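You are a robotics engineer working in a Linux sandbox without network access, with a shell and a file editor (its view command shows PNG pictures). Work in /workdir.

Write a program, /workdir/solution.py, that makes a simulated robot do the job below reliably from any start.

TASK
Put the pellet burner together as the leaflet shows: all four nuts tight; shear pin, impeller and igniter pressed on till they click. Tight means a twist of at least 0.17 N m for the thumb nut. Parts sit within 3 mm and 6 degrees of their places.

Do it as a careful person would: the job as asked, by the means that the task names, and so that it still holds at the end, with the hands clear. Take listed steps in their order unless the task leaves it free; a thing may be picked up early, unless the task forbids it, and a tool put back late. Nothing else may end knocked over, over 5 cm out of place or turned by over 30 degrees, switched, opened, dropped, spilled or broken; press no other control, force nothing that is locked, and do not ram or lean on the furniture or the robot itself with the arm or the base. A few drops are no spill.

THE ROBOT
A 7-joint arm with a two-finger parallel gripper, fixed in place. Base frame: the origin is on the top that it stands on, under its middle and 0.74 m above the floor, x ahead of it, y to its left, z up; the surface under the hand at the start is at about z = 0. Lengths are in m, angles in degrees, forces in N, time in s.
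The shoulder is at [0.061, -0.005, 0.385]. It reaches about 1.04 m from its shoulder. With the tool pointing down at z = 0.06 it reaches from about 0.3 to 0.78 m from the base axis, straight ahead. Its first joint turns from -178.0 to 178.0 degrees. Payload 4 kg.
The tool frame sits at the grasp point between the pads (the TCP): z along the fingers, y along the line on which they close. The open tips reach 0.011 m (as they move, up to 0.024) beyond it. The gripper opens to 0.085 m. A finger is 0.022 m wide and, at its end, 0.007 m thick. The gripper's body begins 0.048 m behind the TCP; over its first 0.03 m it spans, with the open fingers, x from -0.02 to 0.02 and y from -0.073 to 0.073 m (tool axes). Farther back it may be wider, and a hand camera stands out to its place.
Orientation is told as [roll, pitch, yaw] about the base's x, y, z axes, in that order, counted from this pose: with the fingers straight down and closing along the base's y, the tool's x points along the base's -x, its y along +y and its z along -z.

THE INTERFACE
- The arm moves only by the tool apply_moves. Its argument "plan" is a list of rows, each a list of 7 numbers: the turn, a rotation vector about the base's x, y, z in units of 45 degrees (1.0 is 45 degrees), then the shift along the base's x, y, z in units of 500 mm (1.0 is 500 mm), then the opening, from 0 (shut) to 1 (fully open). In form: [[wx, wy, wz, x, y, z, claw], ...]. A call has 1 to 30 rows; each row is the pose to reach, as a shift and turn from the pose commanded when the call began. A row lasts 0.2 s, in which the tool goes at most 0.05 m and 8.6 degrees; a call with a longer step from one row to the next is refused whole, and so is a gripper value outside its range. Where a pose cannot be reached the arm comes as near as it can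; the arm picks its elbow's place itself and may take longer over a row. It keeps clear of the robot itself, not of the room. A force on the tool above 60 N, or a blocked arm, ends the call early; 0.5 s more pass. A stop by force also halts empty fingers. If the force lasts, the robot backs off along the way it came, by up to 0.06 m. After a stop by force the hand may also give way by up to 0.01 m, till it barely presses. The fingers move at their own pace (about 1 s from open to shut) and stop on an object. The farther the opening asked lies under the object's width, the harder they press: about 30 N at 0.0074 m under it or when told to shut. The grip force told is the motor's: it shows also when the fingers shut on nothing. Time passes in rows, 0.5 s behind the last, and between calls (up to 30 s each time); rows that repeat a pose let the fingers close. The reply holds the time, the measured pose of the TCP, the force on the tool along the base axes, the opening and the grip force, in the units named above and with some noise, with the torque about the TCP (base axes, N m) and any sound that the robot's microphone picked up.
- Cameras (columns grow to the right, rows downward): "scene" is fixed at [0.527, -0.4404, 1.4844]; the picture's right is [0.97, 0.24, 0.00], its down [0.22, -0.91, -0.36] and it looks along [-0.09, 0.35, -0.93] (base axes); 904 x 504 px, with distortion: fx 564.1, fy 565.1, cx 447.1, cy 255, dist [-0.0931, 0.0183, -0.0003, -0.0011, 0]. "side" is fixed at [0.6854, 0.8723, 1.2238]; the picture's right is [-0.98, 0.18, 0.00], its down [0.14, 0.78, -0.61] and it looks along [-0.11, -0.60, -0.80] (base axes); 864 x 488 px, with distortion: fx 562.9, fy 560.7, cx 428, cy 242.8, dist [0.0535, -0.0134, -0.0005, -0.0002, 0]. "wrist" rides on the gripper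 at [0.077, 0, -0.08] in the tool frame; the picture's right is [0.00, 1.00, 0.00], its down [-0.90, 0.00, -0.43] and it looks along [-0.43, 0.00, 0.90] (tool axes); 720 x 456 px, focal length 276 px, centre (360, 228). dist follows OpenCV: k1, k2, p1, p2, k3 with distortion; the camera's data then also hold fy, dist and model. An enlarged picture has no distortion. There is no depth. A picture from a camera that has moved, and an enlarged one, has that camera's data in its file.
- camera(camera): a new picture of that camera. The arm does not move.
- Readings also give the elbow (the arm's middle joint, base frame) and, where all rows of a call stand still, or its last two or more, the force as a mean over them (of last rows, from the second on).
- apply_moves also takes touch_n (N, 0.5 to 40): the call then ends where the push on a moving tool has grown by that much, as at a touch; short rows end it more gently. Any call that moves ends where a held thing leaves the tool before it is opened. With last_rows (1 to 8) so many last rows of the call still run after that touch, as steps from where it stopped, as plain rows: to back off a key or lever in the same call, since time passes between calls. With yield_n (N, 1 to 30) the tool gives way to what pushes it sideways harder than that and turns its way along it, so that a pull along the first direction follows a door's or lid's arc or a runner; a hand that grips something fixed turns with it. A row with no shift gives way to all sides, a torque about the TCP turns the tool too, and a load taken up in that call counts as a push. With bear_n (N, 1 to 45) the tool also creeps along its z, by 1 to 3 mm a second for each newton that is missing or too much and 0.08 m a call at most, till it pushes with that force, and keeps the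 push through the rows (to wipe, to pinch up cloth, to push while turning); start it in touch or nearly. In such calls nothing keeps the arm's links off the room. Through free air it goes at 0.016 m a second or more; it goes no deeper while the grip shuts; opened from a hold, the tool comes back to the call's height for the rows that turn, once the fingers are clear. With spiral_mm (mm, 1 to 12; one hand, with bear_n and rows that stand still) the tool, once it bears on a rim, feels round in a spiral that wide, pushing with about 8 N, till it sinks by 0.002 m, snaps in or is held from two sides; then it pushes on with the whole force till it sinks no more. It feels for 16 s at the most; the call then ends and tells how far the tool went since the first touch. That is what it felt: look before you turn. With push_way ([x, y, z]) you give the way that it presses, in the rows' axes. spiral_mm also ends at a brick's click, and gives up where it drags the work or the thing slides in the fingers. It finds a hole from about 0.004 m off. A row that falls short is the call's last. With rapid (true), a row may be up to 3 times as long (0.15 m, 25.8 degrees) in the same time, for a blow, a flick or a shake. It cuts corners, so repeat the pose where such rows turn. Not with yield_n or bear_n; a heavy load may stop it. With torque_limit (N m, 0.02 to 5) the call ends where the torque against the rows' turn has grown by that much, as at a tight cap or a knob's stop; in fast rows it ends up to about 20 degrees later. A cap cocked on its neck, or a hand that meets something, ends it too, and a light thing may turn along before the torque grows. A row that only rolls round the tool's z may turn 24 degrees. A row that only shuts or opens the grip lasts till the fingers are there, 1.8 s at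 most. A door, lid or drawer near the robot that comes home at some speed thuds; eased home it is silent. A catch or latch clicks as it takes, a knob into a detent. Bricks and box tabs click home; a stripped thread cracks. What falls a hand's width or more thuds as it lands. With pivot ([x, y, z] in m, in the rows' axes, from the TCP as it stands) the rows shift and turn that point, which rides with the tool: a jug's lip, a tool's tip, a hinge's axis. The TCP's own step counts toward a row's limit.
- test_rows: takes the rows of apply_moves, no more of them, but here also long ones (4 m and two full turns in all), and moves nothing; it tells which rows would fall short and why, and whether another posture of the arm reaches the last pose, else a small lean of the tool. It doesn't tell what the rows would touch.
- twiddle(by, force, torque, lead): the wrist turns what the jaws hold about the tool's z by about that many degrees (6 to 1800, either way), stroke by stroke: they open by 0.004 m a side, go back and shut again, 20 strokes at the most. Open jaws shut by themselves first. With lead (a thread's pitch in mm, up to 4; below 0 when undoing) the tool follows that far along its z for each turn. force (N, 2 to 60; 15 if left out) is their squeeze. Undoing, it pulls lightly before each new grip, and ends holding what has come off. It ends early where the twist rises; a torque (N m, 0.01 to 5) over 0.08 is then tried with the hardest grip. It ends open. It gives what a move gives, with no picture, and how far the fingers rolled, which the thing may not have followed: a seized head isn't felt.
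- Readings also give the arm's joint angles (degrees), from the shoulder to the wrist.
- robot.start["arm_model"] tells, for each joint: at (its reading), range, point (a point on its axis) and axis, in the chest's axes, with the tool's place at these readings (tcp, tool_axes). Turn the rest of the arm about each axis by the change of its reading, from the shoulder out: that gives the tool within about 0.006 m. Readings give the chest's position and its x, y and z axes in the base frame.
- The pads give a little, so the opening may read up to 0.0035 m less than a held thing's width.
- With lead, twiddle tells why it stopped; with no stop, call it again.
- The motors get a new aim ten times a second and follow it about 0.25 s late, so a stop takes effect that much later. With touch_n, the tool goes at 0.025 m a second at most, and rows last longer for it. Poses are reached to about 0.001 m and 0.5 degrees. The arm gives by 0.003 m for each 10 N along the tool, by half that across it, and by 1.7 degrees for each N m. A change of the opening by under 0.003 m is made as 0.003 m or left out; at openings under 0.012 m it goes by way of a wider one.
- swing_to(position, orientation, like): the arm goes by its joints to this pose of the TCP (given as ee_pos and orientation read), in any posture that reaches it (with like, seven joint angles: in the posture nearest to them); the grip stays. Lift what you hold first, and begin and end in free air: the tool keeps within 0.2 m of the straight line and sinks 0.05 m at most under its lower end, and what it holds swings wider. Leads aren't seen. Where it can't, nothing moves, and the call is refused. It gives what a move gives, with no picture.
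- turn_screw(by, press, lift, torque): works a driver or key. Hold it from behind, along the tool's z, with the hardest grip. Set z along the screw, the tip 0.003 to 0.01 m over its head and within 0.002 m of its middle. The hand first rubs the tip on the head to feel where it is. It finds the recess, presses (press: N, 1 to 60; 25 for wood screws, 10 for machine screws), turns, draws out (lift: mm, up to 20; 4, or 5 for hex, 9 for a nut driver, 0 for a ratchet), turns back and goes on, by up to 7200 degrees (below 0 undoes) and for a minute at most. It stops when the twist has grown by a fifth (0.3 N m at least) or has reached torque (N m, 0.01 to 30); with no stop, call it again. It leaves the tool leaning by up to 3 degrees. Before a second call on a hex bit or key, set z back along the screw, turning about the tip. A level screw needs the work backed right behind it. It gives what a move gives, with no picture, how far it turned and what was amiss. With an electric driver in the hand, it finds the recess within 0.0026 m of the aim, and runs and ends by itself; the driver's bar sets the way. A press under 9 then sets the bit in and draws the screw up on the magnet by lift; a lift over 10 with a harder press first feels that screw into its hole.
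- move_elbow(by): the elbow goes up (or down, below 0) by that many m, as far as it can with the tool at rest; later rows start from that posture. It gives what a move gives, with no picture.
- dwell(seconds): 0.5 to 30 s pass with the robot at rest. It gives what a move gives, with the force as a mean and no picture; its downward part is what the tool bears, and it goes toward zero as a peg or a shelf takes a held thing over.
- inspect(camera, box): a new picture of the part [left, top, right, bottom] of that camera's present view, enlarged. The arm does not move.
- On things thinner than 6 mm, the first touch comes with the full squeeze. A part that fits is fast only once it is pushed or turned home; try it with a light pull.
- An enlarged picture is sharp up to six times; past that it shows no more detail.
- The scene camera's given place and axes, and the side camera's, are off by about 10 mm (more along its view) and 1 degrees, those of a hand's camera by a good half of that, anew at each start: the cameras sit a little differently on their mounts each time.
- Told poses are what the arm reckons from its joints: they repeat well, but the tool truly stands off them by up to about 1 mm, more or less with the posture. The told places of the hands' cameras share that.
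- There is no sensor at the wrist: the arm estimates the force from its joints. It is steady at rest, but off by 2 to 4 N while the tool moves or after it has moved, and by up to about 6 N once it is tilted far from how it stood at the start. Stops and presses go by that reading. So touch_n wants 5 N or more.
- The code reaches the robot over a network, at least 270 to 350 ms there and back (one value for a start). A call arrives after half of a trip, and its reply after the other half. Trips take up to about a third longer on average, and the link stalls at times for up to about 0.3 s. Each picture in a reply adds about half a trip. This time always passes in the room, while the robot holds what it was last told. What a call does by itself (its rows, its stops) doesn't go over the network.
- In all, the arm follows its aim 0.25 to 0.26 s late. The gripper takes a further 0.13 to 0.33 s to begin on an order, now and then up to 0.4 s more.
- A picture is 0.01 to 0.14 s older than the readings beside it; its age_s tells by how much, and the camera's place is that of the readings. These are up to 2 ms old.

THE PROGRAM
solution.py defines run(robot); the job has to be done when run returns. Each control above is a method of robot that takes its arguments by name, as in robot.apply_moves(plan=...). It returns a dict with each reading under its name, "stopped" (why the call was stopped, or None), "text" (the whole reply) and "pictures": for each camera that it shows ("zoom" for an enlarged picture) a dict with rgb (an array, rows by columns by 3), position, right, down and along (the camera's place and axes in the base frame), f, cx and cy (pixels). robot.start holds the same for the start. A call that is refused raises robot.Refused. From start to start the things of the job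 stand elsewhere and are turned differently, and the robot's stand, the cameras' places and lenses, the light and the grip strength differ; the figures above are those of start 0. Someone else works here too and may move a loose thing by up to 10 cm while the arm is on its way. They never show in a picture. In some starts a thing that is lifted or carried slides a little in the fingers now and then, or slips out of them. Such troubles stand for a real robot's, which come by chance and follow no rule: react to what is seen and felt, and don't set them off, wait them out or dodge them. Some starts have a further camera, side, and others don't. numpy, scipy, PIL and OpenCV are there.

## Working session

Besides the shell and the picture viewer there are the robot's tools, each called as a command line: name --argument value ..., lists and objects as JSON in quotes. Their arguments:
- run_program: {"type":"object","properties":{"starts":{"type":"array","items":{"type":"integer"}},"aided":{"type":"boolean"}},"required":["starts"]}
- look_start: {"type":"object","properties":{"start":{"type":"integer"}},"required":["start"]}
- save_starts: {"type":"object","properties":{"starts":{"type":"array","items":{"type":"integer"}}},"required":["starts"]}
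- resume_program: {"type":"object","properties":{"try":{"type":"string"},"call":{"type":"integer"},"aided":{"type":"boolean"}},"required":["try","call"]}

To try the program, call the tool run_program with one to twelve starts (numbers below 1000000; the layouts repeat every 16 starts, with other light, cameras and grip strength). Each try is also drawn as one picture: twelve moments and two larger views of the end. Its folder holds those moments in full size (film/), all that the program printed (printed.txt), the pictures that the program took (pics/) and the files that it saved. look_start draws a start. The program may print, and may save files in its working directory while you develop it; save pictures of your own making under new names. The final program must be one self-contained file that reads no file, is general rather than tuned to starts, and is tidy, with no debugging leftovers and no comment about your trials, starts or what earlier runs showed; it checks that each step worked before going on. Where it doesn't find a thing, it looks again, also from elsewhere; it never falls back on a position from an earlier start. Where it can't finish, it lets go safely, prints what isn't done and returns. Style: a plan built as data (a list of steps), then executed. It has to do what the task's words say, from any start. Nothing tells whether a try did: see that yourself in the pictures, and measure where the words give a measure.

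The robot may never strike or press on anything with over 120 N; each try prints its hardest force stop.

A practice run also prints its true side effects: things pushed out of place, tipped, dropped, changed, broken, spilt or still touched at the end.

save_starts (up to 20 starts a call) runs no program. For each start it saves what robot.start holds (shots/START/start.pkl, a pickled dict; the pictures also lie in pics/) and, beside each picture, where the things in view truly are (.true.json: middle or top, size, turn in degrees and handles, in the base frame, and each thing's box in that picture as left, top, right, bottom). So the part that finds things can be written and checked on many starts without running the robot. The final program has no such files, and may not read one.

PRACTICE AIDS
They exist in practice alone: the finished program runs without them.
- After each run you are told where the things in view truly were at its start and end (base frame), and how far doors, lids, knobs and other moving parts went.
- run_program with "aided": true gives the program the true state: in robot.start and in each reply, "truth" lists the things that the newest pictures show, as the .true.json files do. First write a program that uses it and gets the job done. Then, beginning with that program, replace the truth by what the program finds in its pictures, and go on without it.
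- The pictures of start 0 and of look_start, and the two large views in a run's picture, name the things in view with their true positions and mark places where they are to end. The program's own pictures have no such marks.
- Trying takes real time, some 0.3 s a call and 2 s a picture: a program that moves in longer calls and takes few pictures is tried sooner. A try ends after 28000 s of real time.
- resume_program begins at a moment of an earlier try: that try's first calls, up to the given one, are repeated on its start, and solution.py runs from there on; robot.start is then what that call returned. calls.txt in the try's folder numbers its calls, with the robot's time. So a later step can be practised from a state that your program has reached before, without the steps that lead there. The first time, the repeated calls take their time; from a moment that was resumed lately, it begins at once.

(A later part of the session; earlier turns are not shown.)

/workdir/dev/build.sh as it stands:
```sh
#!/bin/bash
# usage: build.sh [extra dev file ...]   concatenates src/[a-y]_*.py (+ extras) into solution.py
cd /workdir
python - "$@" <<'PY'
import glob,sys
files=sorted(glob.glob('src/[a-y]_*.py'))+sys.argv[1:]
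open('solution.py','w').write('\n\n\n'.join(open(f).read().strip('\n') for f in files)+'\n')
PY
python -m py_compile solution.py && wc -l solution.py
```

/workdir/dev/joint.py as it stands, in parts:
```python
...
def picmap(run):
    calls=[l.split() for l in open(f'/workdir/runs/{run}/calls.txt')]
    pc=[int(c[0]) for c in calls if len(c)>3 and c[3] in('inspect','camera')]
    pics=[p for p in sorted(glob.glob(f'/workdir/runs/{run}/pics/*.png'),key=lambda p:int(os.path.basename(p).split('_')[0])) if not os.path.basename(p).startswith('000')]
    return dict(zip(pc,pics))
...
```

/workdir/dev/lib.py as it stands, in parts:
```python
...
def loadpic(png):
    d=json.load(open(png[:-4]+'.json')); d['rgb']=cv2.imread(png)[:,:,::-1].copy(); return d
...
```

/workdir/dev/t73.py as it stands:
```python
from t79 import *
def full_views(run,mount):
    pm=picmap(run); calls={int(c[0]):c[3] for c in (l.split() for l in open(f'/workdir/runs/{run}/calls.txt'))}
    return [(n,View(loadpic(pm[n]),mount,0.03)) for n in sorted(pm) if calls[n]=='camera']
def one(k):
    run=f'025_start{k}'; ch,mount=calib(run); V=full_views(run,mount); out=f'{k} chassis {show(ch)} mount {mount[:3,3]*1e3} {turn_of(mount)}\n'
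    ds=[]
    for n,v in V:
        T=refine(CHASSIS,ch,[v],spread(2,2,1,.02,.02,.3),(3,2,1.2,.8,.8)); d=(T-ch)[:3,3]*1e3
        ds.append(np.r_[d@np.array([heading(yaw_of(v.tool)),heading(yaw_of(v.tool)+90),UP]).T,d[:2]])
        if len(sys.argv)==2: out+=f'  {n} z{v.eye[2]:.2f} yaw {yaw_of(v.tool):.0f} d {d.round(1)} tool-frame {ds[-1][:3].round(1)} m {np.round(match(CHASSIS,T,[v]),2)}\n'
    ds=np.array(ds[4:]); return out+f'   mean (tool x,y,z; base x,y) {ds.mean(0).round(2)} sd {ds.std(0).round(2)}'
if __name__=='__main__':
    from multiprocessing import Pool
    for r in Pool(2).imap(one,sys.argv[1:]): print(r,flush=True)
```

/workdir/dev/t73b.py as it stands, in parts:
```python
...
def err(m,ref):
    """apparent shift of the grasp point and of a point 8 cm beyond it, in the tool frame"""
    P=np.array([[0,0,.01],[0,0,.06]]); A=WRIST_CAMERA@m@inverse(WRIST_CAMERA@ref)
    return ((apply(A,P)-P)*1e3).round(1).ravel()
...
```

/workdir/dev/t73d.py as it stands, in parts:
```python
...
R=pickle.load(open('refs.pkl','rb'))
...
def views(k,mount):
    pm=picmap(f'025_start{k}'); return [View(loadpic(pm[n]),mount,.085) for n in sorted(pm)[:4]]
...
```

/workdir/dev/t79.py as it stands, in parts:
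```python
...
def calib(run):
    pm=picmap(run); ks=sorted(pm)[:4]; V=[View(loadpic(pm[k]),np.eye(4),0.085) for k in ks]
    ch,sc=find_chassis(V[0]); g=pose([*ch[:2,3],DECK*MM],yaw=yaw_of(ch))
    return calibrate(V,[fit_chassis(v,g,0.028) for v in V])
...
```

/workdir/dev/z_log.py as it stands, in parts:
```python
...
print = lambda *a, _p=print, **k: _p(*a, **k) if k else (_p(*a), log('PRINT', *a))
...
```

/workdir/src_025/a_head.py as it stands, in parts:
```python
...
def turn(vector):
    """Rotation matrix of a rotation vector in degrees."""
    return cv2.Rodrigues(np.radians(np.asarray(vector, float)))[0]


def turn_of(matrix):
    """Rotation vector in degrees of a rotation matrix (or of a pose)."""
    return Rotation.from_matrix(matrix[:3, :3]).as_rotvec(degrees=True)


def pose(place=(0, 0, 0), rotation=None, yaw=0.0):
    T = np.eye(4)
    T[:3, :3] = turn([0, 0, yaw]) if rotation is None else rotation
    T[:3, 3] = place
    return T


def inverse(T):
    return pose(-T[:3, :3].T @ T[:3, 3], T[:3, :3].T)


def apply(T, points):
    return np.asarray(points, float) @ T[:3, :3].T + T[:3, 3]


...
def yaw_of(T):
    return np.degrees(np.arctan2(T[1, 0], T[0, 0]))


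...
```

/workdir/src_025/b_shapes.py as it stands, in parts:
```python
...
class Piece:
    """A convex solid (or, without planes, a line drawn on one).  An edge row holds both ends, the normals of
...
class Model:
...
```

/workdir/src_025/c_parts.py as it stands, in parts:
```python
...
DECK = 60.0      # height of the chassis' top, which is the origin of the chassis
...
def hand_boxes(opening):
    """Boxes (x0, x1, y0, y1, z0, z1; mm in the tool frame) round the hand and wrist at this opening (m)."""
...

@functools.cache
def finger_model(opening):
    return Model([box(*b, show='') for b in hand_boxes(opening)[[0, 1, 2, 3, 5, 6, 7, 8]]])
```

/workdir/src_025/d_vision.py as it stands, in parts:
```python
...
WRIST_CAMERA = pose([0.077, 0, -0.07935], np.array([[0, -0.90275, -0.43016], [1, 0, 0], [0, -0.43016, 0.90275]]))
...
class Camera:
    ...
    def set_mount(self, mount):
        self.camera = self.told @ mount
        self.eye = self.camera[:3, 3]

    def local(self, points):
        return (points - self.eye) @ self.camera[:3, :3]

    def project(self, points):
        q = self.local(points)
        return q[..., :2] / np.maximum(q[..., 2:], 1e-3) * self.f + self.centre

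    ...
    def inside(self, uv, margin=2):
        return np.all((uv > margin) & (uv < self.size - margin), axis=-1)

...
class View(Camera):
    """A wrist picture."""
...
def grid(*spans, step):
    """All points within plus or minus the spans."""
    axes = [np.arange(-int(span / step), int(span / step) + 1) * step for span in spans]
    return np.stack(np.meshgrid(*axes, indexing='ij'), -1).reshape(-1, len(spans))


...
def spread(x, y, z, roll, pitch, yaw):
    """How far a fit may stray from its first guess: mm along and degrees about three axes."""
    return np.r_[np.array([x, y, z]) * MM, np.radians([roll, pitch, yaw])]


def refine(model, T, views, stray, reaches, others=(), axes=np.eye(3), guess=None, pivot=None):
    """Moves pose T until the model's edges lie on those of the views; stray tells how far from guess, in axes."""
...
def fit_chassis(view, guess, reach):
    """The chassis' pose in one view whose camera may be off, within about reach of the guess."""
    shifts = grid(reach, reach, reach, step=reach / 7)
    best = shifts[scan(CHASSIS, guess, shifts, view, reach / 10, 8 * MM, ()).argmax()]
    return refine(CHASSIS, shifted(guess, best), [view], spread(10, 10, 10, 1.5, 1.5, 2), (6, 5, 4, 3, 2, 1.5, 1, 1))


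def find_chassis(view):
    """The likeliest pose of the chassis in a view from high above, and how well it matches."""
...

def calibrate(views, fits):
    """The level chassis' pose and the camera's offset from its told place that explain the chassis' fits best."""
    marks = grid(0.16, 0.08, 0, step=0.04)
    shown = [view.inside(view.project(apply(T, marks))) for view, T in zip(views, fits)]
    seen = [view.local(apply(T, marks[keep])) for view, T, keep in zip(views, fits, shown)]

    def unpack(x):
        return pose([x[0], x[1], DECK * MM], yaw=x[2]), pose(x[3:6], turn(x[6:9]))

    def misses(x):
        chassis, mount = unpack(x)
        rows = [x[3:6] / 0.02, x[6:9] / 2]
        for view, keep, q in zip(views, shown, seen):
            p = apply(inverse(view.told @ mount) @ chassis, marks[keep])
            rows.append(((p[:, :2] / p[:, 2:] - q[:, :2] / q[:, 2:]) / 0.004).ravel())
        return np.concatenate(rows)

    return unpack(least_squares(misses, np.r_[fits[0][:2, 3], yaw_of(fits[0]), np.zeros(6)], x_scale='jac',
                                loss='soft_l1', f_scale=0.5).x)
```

```bash
cd /workdir; dev/ed.sh <<'E'
sub('src/c_parts.py','''@functools.cache
def finger_model(opening):
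    return Model([box(*b, show='') for b in hand_boxes(opening)[[0, 1, 2, 3, 5, 6, 7, 8]]])
''','''@functools.cache
def finger_model(opening):
    return Model([box(*b, show='') for b in hand_boxes(opening)[[0, 1, 2, 3, 5, 6, 7, 8]]])


def fingertip(side):
    """The tip of a fully open finger in the tool frame, with the edges that the wrist camera sees best."""
    p = np.array([(10, 49.3, 9.6), (10, 42.8, 9.6), (-10.5, 42.7, 10.7), (-10.5, 42.7, -15)]) * [1, side, 1] * MM
    back = np.tile(-UP, (3, 1))
    return [Piece(np.hstack([p[:-1], p[1:], back, back, np.zeros((3, 1))])),
            box(-9, 9, 46 * side - 2, 46 * side + 2, -8, 8, show='')]


FINGERTIPS = Model(fingertip(-1) + fingertip(1))
TIP_MARKS = np.array([[0, -43, 10], [0, 43, 10]]) * MM
''')
cut('src/d_vision.py','def calibrate(views, fits):',None,'''def find_fingertips(view, mount):
    """Where the tips of the fully open fingers lie in the camera's frame, if it sits about as mount says."""
    view.set_mount(mount)
    T = refine(FINGERTIPS, view.tool, [view], spread(3, 3, 3, 2, 0.01, 2), (2.5, 2, 1.5, 1, 0.8, 0.8), None, view.tool[:3, :3])
    return view.local(apply(T, TIP_MARKS))


def calibrate(views, fits):
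    """The level chassis' pose and the camera's offset from its told place that best explain the chassis' fits
    and the fingertips in these views."""
    marks = grid(0.16, 0.08, 0, step=0.04)
    shown = [view.inside(view.project(apply(T, marks))) for view, T in zip(views, fits)]
    seen = [view.local(apply(T, marks[keep])) for view, T, keep in zip(views, fits, shown)]

    def unpack(x):
        return pose([x[0], x[1], DECK * MM], yaw=x[2]), pose(x[3:6], turn(x[6:9]))

    def misses(x, tips):
        chassis, mount = unpack(x)
        rows = [x[3:6] / 0.02, x[6:9] / 2]
        for view, keep, q in zip(views, shown, seen):
            p = apply(inverse(view.told @ mount) @ chassis, marks[keep])
            rows.append(((p[:, :2] / p[:, 2:] - q[:, :2] / q[:, 2:]) / 0.004).ravel())
        if tips is not None:
            rows.append(np.repeat((apply(WRIST_CAMERA @ mount, tips) - TIP_MARKS) / MM, 8))
        return np.concatenate(rows)

    def solve(tips=None):
        guess = np.r_[fits[0][:2, 3], yaw_of(fits[0]), np.zeros(6)]
        return unpack(least_squares(misses, guess, args=(tips,), x_scale='jac', loss='soft_l1', f_scale=0.5).x)

    rough = solve()[1]
    return solve(np.median([find_fingertips(view, rough) for view in views], 0))
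''')
E
dev/build.sh; cd dev; cat > t73g.py <<'E'
from t73d import *
def one(k):
    ch,m=calib(f'025_start{k}'); ref=R[k][1]; return np.r_[err(m,ref),turn_of(m@inverse(ref))]
if __name__=='__main__':
    from multiprocessing import Pool
    A=np.array(Pool(2).map(one,list(R))); print(A.round(2)); print(np.sqrt((A**2).mean(0)).round(2))
E
python t73g.py; head -20 lib.py; grep -h "pin" ../runs/02[024]_*/log.txt | grep -i "enter" | head -50
```

```text
2512 solution.py
[[-0.1  -0.3   0.   -0.2  -0.3   0.   -0.06 -0.08  0.17]
 [-0.    0.4  -0.   -0.1   0.4  -0.   -0.11 -0.04  0.14]
 [ 0.1   0.   -0.    0.1  -0.   -0.    0.05 -0.04 -0.01]
 [-0.4  -0.1  -0.1  -0.5  -0.2  -0.1  -0.12  0.1  -0.41]
 [ 0.   -0.1   0.   -0.   -0.1   0.   -0.07 -0.01 -0.02]
 [ 0.3   0.2  -0.2   0.3   0.3  -0.2   0.01 -0.18  0.44]
 [ 0.2   0.    0.    0.2   0.1   0.    0.04 -0.07  0.26]
 [-0.1   0.   -0.1  -0.2   0.   -0.1  -0.18 -0.12  0.16]
 [ 0.3   0.1   0.    0.4   0.1   0.    0.04 -0.07  0.05]
 [ 0.1   0.1  -0.1   0.1   0.1  -0.1  -0.04 -0.07  0.09]
 [-0.3  -0.2  -0.1  -0.2  -0.1  -0.1   0.09 -0.04  0.2 ]
 [ 0.1   0.1   0.1  -0.    0.1   0.1  -0.13 -0.01  0.01]]
[0.21 0.18 0.09 0.24 0.19 0.09 0.09 0.08 0.21]
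import pickle,sys,glob,time,json,os
for f in sorted(glob.glob('/workdir/src/[a-y]_*.py')): exec(compile(open(f).read(),f,'exec'))
from mont import mont
np.set_printoptions(precision=3,suppress=True,linewidth=170)
def draw(view,items,gamma=0.75,others=()):
    im=(255*(view.rgb/255.)**gamma).astype(np.uint8)
    for k,(model,T) in enumerate(items):
        pts,_=outline(model,T,view,3*view.pixel(apply(T,model.middle)),others)
        for u in view.project(apply(T,pts)): im[int(u[1]),int(u[0])]=[(0,255,0),(255,0,255),(255,255,0)][k%3]
    return im
def show(T): return f"({T[0,3]*1e3:.2f} {T[1,3]*1e3:.2f} {T[2,3]*1e3:.2f} | {np.round(turn_of(pose(yaw=-yaw_of(T))@T)[:2],2)} yaw {yaw_of(T):.2f})"
import re
def loadpic(png):
    d=json.load(open(png[:-4]+'.json')); d['rgb']=cv2.imread(png)[:,:,::-1].copy(); return d
def runpics(folder):
    return [(os.path.basename(p)[:-4],loadpic(p)) for p in sorted(glob.glob(folder+'/pics/*.png')) if not os.path.basename(p).startswith('000')]
def surveydir(k): return sorted(glob.glob(f'/workdir/runs/00[678]_start{k}'))[-1]
def truth(k):
    out=[]
    for f in sorted(glob.glob(f'/workdir/shots/{k}/pics/*.true.json')):
```

```bash
cd /workdir/dev; cat > t73h.py <<'E'
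from t73b import *
def one(run):
    pm=picmap(run); V=[View(loadpic(pm[k]),np.eye(4),0.085) for k in sorted(pm)[:4]]
    ch,sc=find_chassis(V[0]); g=pose([*ch[:2,3],DECK*MM],yaw=yaw_of(ch)); fits=[fit_chassis(v,g,0.028) for v in V]
    ch,m=calibrate(V,fits); rough=inverse(V[0].told)@V[0].camera
    G=np.array([find_fingertips(v,m) for v in V]); res=(apply(WRIST_CAMERA@m,np.median(G,0))-TIP_MARKS)*1e3
    return f'{run} change {err(m,rough)[:3]} rot {turn_of(m@inverse(rough)).round(2)} spread {(np.ptp(G,axis=0).max(0)*1e3).round(1)} res {res.round(1).ravel()}'
if __name__=='__main__':
    from multiprocessing import Pool
    for r in Pool(2).imap(one,[os.path.basename(d) for d in sorted(glob.glob('/workdir/runs/02[024]_start*'))]): print(r,flush=True)
E
python t73h.py; grep -h -i "pin" ../runs/024_start6[0-3]/log.txt | head -50; grep -n "enter" z_log.py
```

```text
020_start16 change [-0.1 -0.  -0.1] rot [ 0.02  0.   -0.  ] spread [0.3 0.3 0.5] res [0.1 0.1 0.1 0.3 0.1 0.1]
020_start17 change [0.2 0.4 0.2] rot [-0.04 -0.08 -0.06] spread [0.3 0.6 1.1] res [-1.  -0.5 -0.1 -0.6 -0.5 -0.3]
020_start18 change [0.2 0.3 0.1] rot [-0.07 -0.04 -0.1 ] spread [0.3 0.4 0.7] res [-0.3 -0.1 -0.1  0.1 -0.1 -0.1]
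020_start21 change [ 0.1 -0.   0.1] rot [-0.04 -0.    0.02] spread [0.3 0.5 0.5] res [-0.3 -0.  -0.2  0.  -0.  -0.1]
020_start24 change [ 0.1 -0.1 -0.1] rot [-0.02  0.03  0.03] spread [0.4 1.1 1.2] res [ 0.1  0.   0.1 -0.3  0.   0.1]
020_start26 change [-0.1 -0.1  0.2] rot [ 0.01 -0.03  0.08] spread [0.1 0.5 0.6] res [-0.1  0.1 -0.4  0.2  0.1 -0.5]
020_start32 change [ 0.2 -0.2  0.1] rot [-0.06  0.05  0.04] spread [0.2 0.6 0.8] res [ 0.4  0.1 -0.3 -0.2  0.1 -0. ]
020_start33 change [0.3 0.3 0.1] rot [-0.07 -0.04 -0.09] spread [0.2 0.6 0.6] res [-0.5 -0.1 -0.1 -0.3 -0.1 -0.1]
020_start34 change [ 0. -0. -0.] rot [-0.01  0.    0.03] spread [0.3 0.5 0.8] res [-0.3  0.   0.1  0.3  0.  -0.1]
020_start35 change [ 0.  -0.1 -0. ] rot [-0.01  0.02  0.01] spread [0.2 0.4 0.5] res [ 0.2  0.  -0.2 -0.3  0.   0.2]
020_start36 change [-0.   0.   0.1] rot [ 0.01 -0.01 -0.  ] spread [0.1 0.6 0.3] res [-0.  -0.  -0.2  0.1 -0.   0. ]
020_start37 change [-0.   0.2 -0.1] rot [ 0.01 -0.04 -0.03] spread [0.4 1.  1.4] res [-0.3 -0.1  0.3 -0.  -0.1 -0. ]
022_start38 change [0.4 0.1 0.2] rot [-0.11  0.03 -0.15] spread [0.2 0.4 0.6] res [-0.7  0.  -0.3 -0.4  0.  -0.2]
022_start39 change [0.1 0.8 0. ] rot [-0.05 -0.13 -0.23] spread [0.4 0.8 0.8] res [ 0.4 -0.3 -0.1  0.  -0.3  0. ]
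022_start40 change [ 0.2 -0.2  0. ] rot [-0.05  0.04  0.04] spread [0.2 0.9 0.7] res [ 0.   0.1  0.  -0.3  0.1 -0.1]
022_start41 change [-0.1 -0.1  0.1] rot [0.01 0.01 0.01] spread [0.2 0.5 0.5] res [ 0.1  0.1 -0.2  0.2  0.1 -0.1]
022_start42 change [ 0.4 -0.1 -0.1] rot [-0.11  0.1  -0.16] spread [0.3 0.5 0.7] res [-0.1  0.1  0.1 -0.1  0.1  0.5]
022_start43 change [-0.3 -0.2  0.1] rot [0.09 0.03 0.08] spread [0.2 0.6 0.8] res [ 0.2  0.  -0.3 -0.   0.   0. ]
022_start44 change [-0.  -0.  -0.1] rot [ 0.   -0.    0.03] spread [0.5 1.  1.3] res [-0.3 -0.   0.1  0.5 -0.   0. ]
022_start45 change [0.3 0.1 0.2] rot [-0.1   0.02 -0.12] spread [0.2 0.4 0.8] res [-0.1  0.1 -0.3 -0.3  0.1 -0.4]
022_start46 change [-0.4 -0.2 -0.1] rot [0.12 0.02 0.15] spread [0.3 0.4 0.7] res [ 0.4 -0.   0.1  0.2 -0.   0.1]
022_start47 change [0.2 0.  0.1] rot [-0.05 -0.01  0.01] spread [0.2 0.3 0.3] res [-0.2 -0.1 -0.  -0.2 -0.1 -0.1]
022_start48 change [ 0.2  0.4 -0.1] rot [-0.05 -0.05 -0.13] spread [0.2 0.7 0.9] res [-0.3 -0.2  0.2  0.2 -0.2 -0.1]
022_start49 change [-0.1  0.1 -0. ] rot [ 0.03 -0.02 -0.03] spread [0.1 0.4 0.3] res [-0.  -0.   0.   0.3 -0.  -0.1]
024_start58 change [-0.1 -0.  -0. ] rot [ 0.04 -0.01  0.03] spread [0.2 0.8 1.2] res [ 0.  -0.1 -0.2  0.  -0.1  0.2]
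024_start59 change [-0.3 -0.2  0.1] rot [ 0.09 -0.1   0.34] spread [0.4 0.6 1. ] res [-0.1 -0.1 -0.1  0.2 -0.1 -0.1]
024_start60 change [-0.3  0.3 -0.2] rot [ 0.09 -0.02 -0.16] spread [0.3 0.6 1.2] res [ 0.2 -0.   0.4  0.1 -0.   0. ]
024_start61 change [-0.2 -0.2  0. ] rot [0.06 0.03 0.08] spread [0.5 0.7 0.6] res [-0.2  0.1 -0.   0.1  0.1 -0.1]
024_start62 change [-0.1 -0.   0. ] rot [0.04 0.   0.03] spread [0.4 0.7 0.8] res [ 0.3 -0.  -0.1  0.  -0.   0. ]
024_start63 change [0.1 0.1 0.1] rot [-0.04 -0.03  0.  ] spread [0.2 0.4 0.6] res [-0.3 -0.2 -0.  -0.  -0.2 -0.3]
024_start64 change [-0.1 -0.1 -0. ] rot [ 0.02  0.06 -0.12] spread [0.3 0.5 0.5] res [ 0.4  0.2 -0.1 -0.3  0.2  0.1]
024_start65 change [-0.2  0.3  0. ] rot [ 0.05 -0.04 -0.08] spread [0.2 0.6 0.4] res [ 0.3 -0.2 -0.1  0.4 -0.2 -0.1]
024_start66 change [-0.2 -0.1  0. ] rot [0.04 0.01 0.05] spread [0.2 0.5 0.7] res [ 0.1 -0.  -0.1  0.1 -0.   0. ]
024_start67 change [0.1 0.2 0.1] rot [-0.03 -0.02 -0.06] spread [0.2 0.3 0.6] res [-0.1 -0.1 -0.1 -0.1 -0.1 -0.1]
024_start68 change [0.3 0.1 0. ] rot [-0.07 -0.01 -0.04] spread [0.2 1.1 0.8] res [-0.6  0.1  0.2 -0.2  0.1 -0.2]
024_start69 change [0.  0.1 0. ] rot [-0.   -0.02 -0.03] spread [0.3 1.  0.7] res [-0.  -0.1 -0.1 -0.  -0.1  0.1]
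[65 142s] survey stations 5 spreader:1.13 fan:0.96 stand:0.95 igniter:1.00 pin:1.00 nut:0.95 cover:0.95 nut:0.94 funnel:0.88 impeller:0.86 mug:0.85 guard:0.84 pot:0.81 bearing:0.80 rest:0.80 nut:1.14 motor:1.04 nut:1.10 auger:1.06 cpu 37
[722 1529s] FIT pin snap 722
[722 1529s] choose == pin hold (0.0 0.0 45.6 | [0. 0.] -140.0) w 18 cost 0.1 open 32 cpu 3
[728 1543s] refit pin 1.16 (24.6 -325.4 38.5 | [0.  1.9] -149.2) d[-0.39  0.07 -0.09] r[0.06 0.04 0.  ]  
[45 67s] survey stations 5 spreader:1.05 stand:1.02 igniter:1.00 pin:1.00 funnel:1.02 cover:1.02 pot:1.02 nut:1.02 fan:0.96 rest:0.96 nut:0.95 guard:0.91 auger:0.88 impeller:0.88 nut:0.84 motor:0.83 bearing:0.81 nut:0.80 cpu 38
[836 1564s] FIT pin snap 836
[836 1564s] choose == pin hold (-0.4 0.6 46.0 | [ 0. -2.] -60.0) w 18 cost 0.1 open 32 cpu 5
[841 1579s] refit pin 1.19 (704.4 -269.5 38.2 | [0.6 0.1] -46.2) d[-0.52 -0.31 -0.01] r[0.01 0.   0.  ]  
[44 98s] survey stations 4 spreader:1.11 stand:1.08 igniter:1.00 pin:1.00 nut:1.07 nut:1.07 fan:1.02 rest:0.99 pot:0.97 cover:0.96 nut:0.95 guard:0.95 funnel:0.94 nut:0.90 motor:0.89 impeller:0.83 mug:0.78 bearing:1.13 auger:1.17 cpu 25
[798 1512s] FIT pin snap 798
[798 1512s] choose == pin hold (1.8 -0.0 46.5 | [ 0. -5.] 180.0) w 18 cost 0.4 open 32 cpu 6
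[803 1527s] refit pin 1.20 (207.1 -582.5 37.7 | [ 0.2 -0.1] -76.8) d[-0.28 -0.16 -0.03] r[ 0.   -0.03  0.  ]  
[1008 1876s] survey stations 9 stand:1.08 igniter:1.07 pin:1.20 nut:1.12 nut:1.15 fan:1.16 rest:0.99 pot:1.07 cover:0.98 nut:1.15 guard:1.19 funnel:0.98 nut:1.14 motor:1.10 mug:0.78 bearing:1.19 auger:0.97 impeller:1.15 spreader:0.89 cpu 20
[52 113s] survey stations 5 fan:1.19 nut:1.15 nut:1.13 nut:1.11 funnel:1.09 guard:1.05 motor:1.04 nut:1.03 cover:1.01 spreader:1.01 bearing:0.92 rest:0.91 mug:0.90 auger:0.89 pot:0.88 stand:1.07 igniter:1.00 pin:1.00 impeller:1.18 cpu 39
[854 1566s] FIT pin snap 854
[854 1566s] choose == pin hold (1.6 0.9 46.5 | [-0. -5.] -150.0) w 18 cost 0.4 open 32 cpu 7
[859 1581s] refit pin 1.15 (206.4 -573.2 37.6 | [ 0.1 -0.3] -103.5) d[0.36 0.15 0.24] r[-0.05 -0.06  0.  ]  
[877 1610s] check sits pin 1.16 (-102.0 -17.3 14.2 | [-0.3 -0.1] -21.2) d[ 0.2  -0.06  7.52] r[-0.01  0.17 -0.  ]  
```

```bash
cd /workdir; for d in runs/02[024]_start*; do awk '/FIT pin/{p=1} /FIT impeller/{p=0} p' $d/log.txt | grep -i -E "sink|sits|trouble" | cut -c1-110 | sed "s|^|$(basename $d) |" ; done | head -90; sed -n 1,80p dev/z_log.py
```

```text
020_start16 [799 1673s] sink by 9.6 -> 12.3 off [0.65 0.84] 
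020_start16 [801 1676s] sink by 14.6 -> 6.4 off [0.26 0.88] 
020_start17 [815 1620s] sink by 9.3 -> 12.0 off [-0.1   0.04] 
020_start17 [817 1623s] sink by 14.5 -> 4.0 off [ 0.04 -1.11] 
020_start18 [863 1611s] sink by 10.1 -> 11.5 off [-0.19  0.48] 
020_start18 [865 1614s] sink by 14.0 -> 5.5 off [0.01 0.38] 
020_start18 [871 1625s] check sits pin 1.18 (-100.8 -16.9 12.7 | [-0.4  0.1] -20.0) d[ 0.22 -0.39  6.24] r[-0.    0.42  0.
020_start21 [849 1634s] sink by 9.4 -> 12.2 off [ 0.73 -0.42] 
020_start21 [851 1637s] sink by 14.7 -> 4.6 off [ 0.57 -1.05] 
020_start21 [857 1650s] check sits pin 1.08 (-102.2 -16.4 9.2 | [0.3 0.2] 109.1) d[ 1.21 -0.72  2.83] r[ 0.18  0.29 -0.  ]
020_start24 [941 1878s] sink by 9.3 -> 12.5 off [-0.06  0.47] 
020_start24 [943 1882s] sink by 15.0 -> 4.8 off [-0.07 -0.27] 
020_start24 [949 1894s] check sits pin 1.10 (-102.5 -17.9 11.5 | [-0.5  0.1] -50.1) d[-0.18 -0.26  4.91] r[0.46 0.04 0.  ]
020_start26 [839 1666s] sink by 10.2 -> 12.4 off [ 0.42 -0.11] 
020_start26 [841 1669s] sink by 14.7 -> 6.9 off [ 0.42 -0.45] 
020_start26 [848 1686s] check sits pin 1.11 (-103.0 -17.9 13.3 | [ 0.  -0.1] -40.5) d[0.31 0.74 6.79] r[ 0.    0.06 -0.  ]
020_start32 [930 1692s] sink by 9.6 -> 10.8 off [0.85 1.11] 
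020_start32 [932 1694s] sink by 13.1 -> 6.8 off [0.43 0.91] 
020_start33 [808 1518s] sink by 9.7 -> 12.2 off [ 0.59 -1.45] 
020_start33 [810 1521s] sink by 14.2 -> 3.6 off [ 0.49 -1.05] 
020_start34 [803 1574s] sink by 9.7 -> 11.9 off [-0.47  0.58] 
020_start34 [805 1577s] sink by 14.5 -> 6.2 off [-0.39  0.39] 
020_start34 [811 1588s] check sits pin 1.15 (-101.5 -17.3 12.6 | [-0.2  0.4] -20.3) d[ 0.4  -0.6   6.07] r[ 0.36  0.3  -0.
020_start35 [832 1589s] sink by 9.4 -> 11.8 off [ 0.06 -0.62] 
020_start35 [834 1592s] sink by 14.3 -> 4.4 off [ 0.25 -1.25] 
020_start36 [898 1644s] sink by 8.9 -> 12.5 off [-0.04 -0.27] 
020_start36 [900 1646s] sink by 6.5 -> 6.4 off [-0.17 -0.62] 
020_start36 [903 1650s] check sits pin 1.12 (-102.6 -16.5 13.1 | [-0.1  0.1] 110.2) d[ 0.16 -0.27  6.54] r[-0.05  0.05  0.
020_start37 [804 1541s] sink by 9.0 -> 12.2 off [ 0.45 -0.41] 
020_start37 [806 1544s] sink by 14.7 -> 4.6 off [ 0.54 -1.18] 
022_start38 [850 1719s] sink by 9.1 -> 12.9 off [0.25 0.49] 
022_start38 [852 1722s] sink by 15.4 -> 6.0 off [0.41 0.24] 
022_start39 [1037 1908s] sink by 9.6 -> 12.3 off [ 0.19 -0.24] 
022_start39 [1039 1911s] sink by 14.7 -> 4.4 off [ 0.29 -1.14] 
022_start40 [855 1684s] sink by 9.8 -> 12.4 off [ 1.   -0.86] 
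022_start40 [857 1687s] sink by 14.9 -> 6.5 off [ 0.89 -0.39] 
022_start42 [979 1890s] sink by 9.1 -> 19.6 off [1.21 0.7 ] 
022_start42 [988 1899s] sink by 9.4 -> 18.8 off [0.55 0.85] 
022_start42 [995 1907s] sink by 9.4 -> 20.0 off [ 1.4  -0.05] 
022_start42 [1001 1913s] sink by 8.9 -> 19.8 off [1.84 1.31] 
022_start42 [1011 1931s] sink by 9.4 -> 19.4 off [1.27 1.1 ] 
022_start42 [1017 1937s] sink by 9.6 -> 20.3 off [2.43 0.17] 
022_start42 [1023 1943s] sink by 9.7 -> 9.8 off [1.66 2.  ] 
022_start42 [1025 1946s] sink by 12.7 -> 8.1 off [1.2  1.45] 
022_start42 [1033 1964s] check sits pin 1.14 (-103.3 -18.1 13.3 | [0.2 0.5] -90.4) d[0.47 0.49 6.73] r[-0.58  0.13 -0.  ] 
022_start42 [1044 1987s] check sits pin 1.13 (-102.8 -17.9 13.4 | [ 0. -0.] -90.6) d[-0.04  0.28  6.81] r[-0.06 -0.02 -0. 
022_start43 [852 1643s] sink by 10.0 -> 12.2 off [ 1.07 -0.95] 
022_start43 [854 1646s] sink by 14.7 -> 4.5 off [ 1.64 -1.7 ] 
022_start44 [825 1650s] sink by 10.2 -> 12.6 off [0.2  0.26] 
022_start44 [827 1653s] sink by 15.0 -> 5.7 off [-0.13 -0.2 ] 
022_start44 [833 1666s] check sits pin 1.02 (-102.1 -16.5 11.2 | [0.1 0.1] 129.4) d[-0.06 -0.69  4.95] r[ 0.14  0.01 -0.  
022_start45 [790 1599s] sink by 10.4 -> 10.4 off [ 1.53 -0.64] 
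022_start45 [792 1602s] sink by 4.4 -> 8.2 off [ 1.73 -1.57] 
022_start45 [802 1620s] check sits pin 1.01 (-102.3 -18.6 12.0 | [ 0.4 -0.9] -160.8) d[ 0.29 -0.35  5.31] r[ 0.07  0.88 -0
022_start46 [861 1672s] sink by 9.6 -> 12.5 off [-0.13 -0.27] 
022_start46 [863 1676s] sink by 15.0 -> 4.7 off [ 0.   -0.85] 
022_start47 [1020 1974s] sink by 8.9 -> 13.0 off [ 0.06 -0.64] 
022_start47 [1022 1977s] sink by 7.0 -> 6.8 off [ 0.26 -0.74] 
022_start47 [1025 1980s] check sits pin 1.17 (-102.2 -17.4 13.4 | [-0.3 -0. ] -20.1) d[ 0.34 -0.1   6.76] r[ 0.03  0.13 -0
022_start48 [783 1591s] sink by 9.9 -> 12.4 off [0.73 0.15] 
022_start48 [785 1594s] sink by 14.7 -> 6.2 off [ 0.27 -0.28] 
022_start49 [805 1596s] sink by 9.7 -> 11.7 off [-0.01 -0.37] 
022_start49 [807 1599s] sink by 14.1 -> 3.4 off [ 0.58 -0.36] 
024_start58 [826 1657s] sink by 9.4 -> 12.6 off [0.39 0.09] 
024_start58 [828 1661s] sink by 15.1 -> 5.7 off [0.69 0.45] 
024_start59 [883 1633s] sink by 9.2 -> 11.9 off [-0.01 -0.26] 
024_start59 [885 1636s] sink by 14.4 -> 4.2 off [ 0.39 -0.66] 
024_start60 [744 1571s] sink by 9.6 -> 12.7 off [ 0.2  -0.38] 
024_start60 [746 1575s] sink by 15.2 -> 5.7 off [-0.37 -0.65] 
024_start61 [855 1607s] sink by 9.6 -> 12.2 off [ 0.19 -0.28] 
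024_start61 [857 1610s] sink by 14.7 -> 4.9 off [ 0.46 -0.81] 
024_start62 [819 1553s] sink by 9.9 -> 12.6 off [ 0.37 -1.11] 
024_start62 [821 1556s] sink by 13.7 -> 5.9 off [ 0.62 -1.1 ] 
024_start63 [872 1604s] sink by 9.5 -> 12.3 off [ 0.59 -0.24] 
024_start63 [874 1607s] sink by 6.3 -> 6.5 off [ 0.57 -0.63] 
024_start63 [877 1610s] check sits pin 1.16 (-102.0 -17.3 14.2 | [-0.3 -0.1] -21.2) d[ 0.2  -0.06  7.52] r[-0.01  0.17 -0.
024_start64 [770 1603s] sink by 9.7 -> 12.4 off [ 1.19 -0.08] 
024_start64 [772 1606s] sink by 14.9 -> 6.0 off [ 0.62 -0.32] 
024_start65 [799 1608s] sink by 9.1 -> 12.4 off [ 0.64 -0.04] 
024_start65 [801 1612s] sink by 14.9 -> 4.7 off [ 0.63 -1.09] 
024_start66 [943 1857s] sink by 9.0 -> 11.1 off [-1.37  1.79] 
024_start66 [945 1860s] sink by 13.8 -> 6.6 off [-0.23  0.15] 
024_start66 [951 1872s] check sits pin 1.15 (-101.4 -17.9 12.5 | [0.1 0.5] -19.8) d[ 0.16 -0.74  6.07] r[ 0.46  0.14 -0.  
024_start67 [844 1697s] sink by 8.9 -> 12.5 off [0.   1.41] 
024_start67 [846 1700s] sink by 14.8 -> 4.9 off [0.15 0.26] 
024_start69 [899 1695s] sink by 9.2 -> 11.9 off [-0.13 -0.33] 
024_start69 [901 1698s] sink by 14.4 -> 3.2 off [-0.09 -1.03] 
import resource, time, traceback, pickle
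np.set_printoptions(precision=2, suppress=True, linewidth=200)
_LOG = open('log.txt', 'w')
_NAMES = {'fire pot': 'pot', 'flame spreader': 'spreader', 'combustion fan': 'fan', 'fan guard': 'guard', 'auger motor': 'motor', 'nylon bearing': 'bearing', 'auger': 'auger', 'auger cover': 'cover', 'pellet funnel': 'funnel', 'thumb nut': 'nut', 'cooling impeller': 'impeller', 'igniter rod': 'igniter', 'shear pin': 'pin'}
_S = dict(n=0, pic=0, truth=[], t=0)
def log(*a):
    print(f"[{_S['n']} {_S['t']:.0f}s]", *a, file=_LOG, flush=True)
def _show(T):
    r = turn_of(pose(yaw=-yaw_of(T)) @ T)
    return f"({T[0,3]*1e3:.1f} {T[1,3]*1e3:.1f} {T[2,3]*1e3:.1f} | {np.round(r[:2] if abs(r[2]) < 0.1 else r, 1)} {yaw_of(T):.1f})"
def _diff(A, B): return f"d{(A[:3,3]-B[:3,3])*1e3} r{turn_of(A@inverse(B))}"
def _vs(thing):
    c = [t for t in _S['truth'] if _NAMES.get(t['name']) == thing.kind.name]
    if not c: return ''
    t = min(c, key=lambda t: np.linalg.norm(thing.middle - t['centre']))
    return f"vs-truth {(thing.middle - t['centre'])*1e3} yaw {wrap(yaw_of(thing.pose)-t['yaw'], thing.kind.period or 1):.0f} tilt {t['tilt']}"
class _Robot:
    def __init__(s, r): s.r, s.start, s.Refused = r, r.start, r.Refused
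    def __getattr__(s, name):
        def f(**kw):
            _S['n'] += 1
            try: rep = getattr(s.r, name)(**kw)
            except s.Refused as e:
                _S['n'] -= 1; log('REFUSED', name, str(e)[:300]); raise
            if rep.get('truth'): _S['truth'] = rep['truth']['things'] if isinstance(rep['truth'], dict) else rep['truth']
            if 't' in rep: _S['t'] = rep['t']
            if 'ee_pos' in rep:
                opts = {k: v for k, v in kw.items() if k not in ('plan', 'position', 'orientation', 'like')}
                extra = [l for l in rep['text'].split('\n') if l.split(':')[0] not in ('t', 'ee_pos', 'orientation', 'force', 'moment', 'grip_width', 'grip_force', 'joint angles', 'elbow', 'chest position', 'chest axes', 'truth', "joints allow a turn about the tool's z of") and l.strip()]
                log('   .', name, len(kw.get('plan', [])) or '', opts or '', 'p', (np.array(rep['ee_pos']) * 1e3).round(1), 'F', np.round(rep['force'], 0), 'Mz %.2f' % rep['moment'][2], 'w %.1f' % (rep['grip_width'] * 1e3), 'g %.0f' % rep['grip_force'], 'q', np.round(rep['joint angles']).astype(int), 'STOP' if rep['stopped'] else '', ' | '.join(extra).replace('; the commanded pose now lies on the row\'s line, as far along as the tool got', '').replace('the force on the tool changed by as much as was asked', 'touch')[:600])
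            return rep
        return f
def _wrap(cls, name, after=None, before=None):
    old = getattr(cls, name)
    def new(self, *a, **k):
        t0 = time.process_time()
        b = before(self, *a, **k) if before else None
        try: r = old(self, *a, **k)
        except Trouble as e:
            raise
        if after: log(name, after(self, r, b, *a, **k), '' if time.process_time() - t0 < 2 else 'cpu %.0f' % (time.process_time() - t0))
        return r
    setattr(cls, name, new)
_wrap(Scout, 'set_up', lambda s, r, b: f"{_show(s.bench.chassis)} mount {s.hand.mount[:3,3]*1e3} {turn_of(s.hand.mount)}")
_wrap(Scout, 'survey', lambda s, r, b, *a: f"stations {len(s.stations)} " + ' '.join(f"{t.kind.name}:{t.score:.2f}" for t in s.bench.things))
_wrap(Scout, 'look_round', lambda s, r, b, t: str(t*1e3))
_wrap(Scout, 'refit', lambda s, r, b, t, *a: f"{t.kind.name} {r:.2f} {_show(t.pose)} {_diff(t.pose, b)} {_vs(t)}", lambda s, t, *a: t.pose)
_wrap(Fitter, 'choose', lambda s, r, b, *a: f"== {s.step.part} " + (f"hold {_show(r[1].coming @ inverse(pose(rotation=FINGERS_DOWN)))} w {r[1].width*1e3:.0f} cost {r[1].cost:.1f} open {r[2]*1e3:.0f}" if r else 'NONE'))
_wrap(Fitter, 'gauge', lambda s, r, b, v: f"{_diff(s.hand.in_hand, b)} m {np.round(match(*s.hand.load.body, [v], s.bench.bodies([s.hand.load])), 2)} {_vs(s.hand.load)}", lambda s, v: s.hand.in_hand)
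_wrap(Fitter, 'sight_seat', lambda s, r, b, v: f"{_diff(s.seat(), b)} mouth {(s.mouth()-s.seat())[:2,3]*1e3} m {np.round(match(CHASSIS, s.bench.chassis, v, [t.body for t in s.bench.things]), 2)}", lambda s, v: s.seat())
_wrap(Fitter, 'sink', lambda s, r, b, by, *a: f"by {by:.1f} -> {s.height_of(s.hand.load):.1f} off {(s.hand.load.pose - s.seat())[:2,3]*1e3}")
_wrap(Fitter, 'check', lambda s, r, b, t, th: f"sits {t.kind.name} {t.score:.2f} {_show(inverse(s.bench.chassis) @ t.pose)} {_diff(t.pose, s.seated_like(t))} {_vs(t)}")
_wrap(Fitter, 'push_clear', lambda s, r, b, t: '')
def _snap(s):
    h = s.hand
    if h.load: return
    d = dict(chassis=h.bench.chassis, leaflet=h.bench.leaflet, things=[(t.kind.name, t.pose, t.seated) for t in h.bench.things], mount=h.mount, offset=h.offset,
             in_stand=s.scout.in_stand, kin=dict(h.kinematics.__dict__), opening=h.opening)
    pickle.dump(d, open(f"snap_{_S['n']}.pkl", 'wb')); log('FIT', s.step.part, 'snap', _S['n'])
_wrap(Fitter, 'fit', None, _snap)
_wrap(Fitter, 'screw_down', lambda s, r, b, t: _vs(t))
_wrap(Fitter, 'press_home', lambda s, r, b, t: '')
_wrap(Fitter, 'lay_aside', lambda s, r, b: '')
print = lambda *a, _p=print, **k: _p(*a, **k) if k else (_p(*a), log('PRINT', *a))
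_run = run
def run(robot):
    try: _run(_Robot(robot))
    except Exception:
        log(traceback.format_exc()); print(traceback.format_exc()[-600:])
    log('END rss', resource.getrusage(0).ru_maxrss // 1000, 'cpu', int(time.process_time()))
```

```bash
cd /workdir; dev/build.sh; awk 'length>130{print FILENAME": "FNR": "length}' solution.py; python -m pyflakes solution.py 2>&1 | head; grep -n -i -E "start[0-9]|trial run|earlier run|debug|open\(" solution.py | head; rm -rf src_027; cp -r src src_027; cp solution.py /tmp/solution_027.py; md5sum solution.py
```

```text
2512 solution.py
python3.13: No module named pyflakes
2017:    def reopen(self):
2452:            fitter.reopen()
ddc1d4466cdbf68263309433e547f205  solution.py
```

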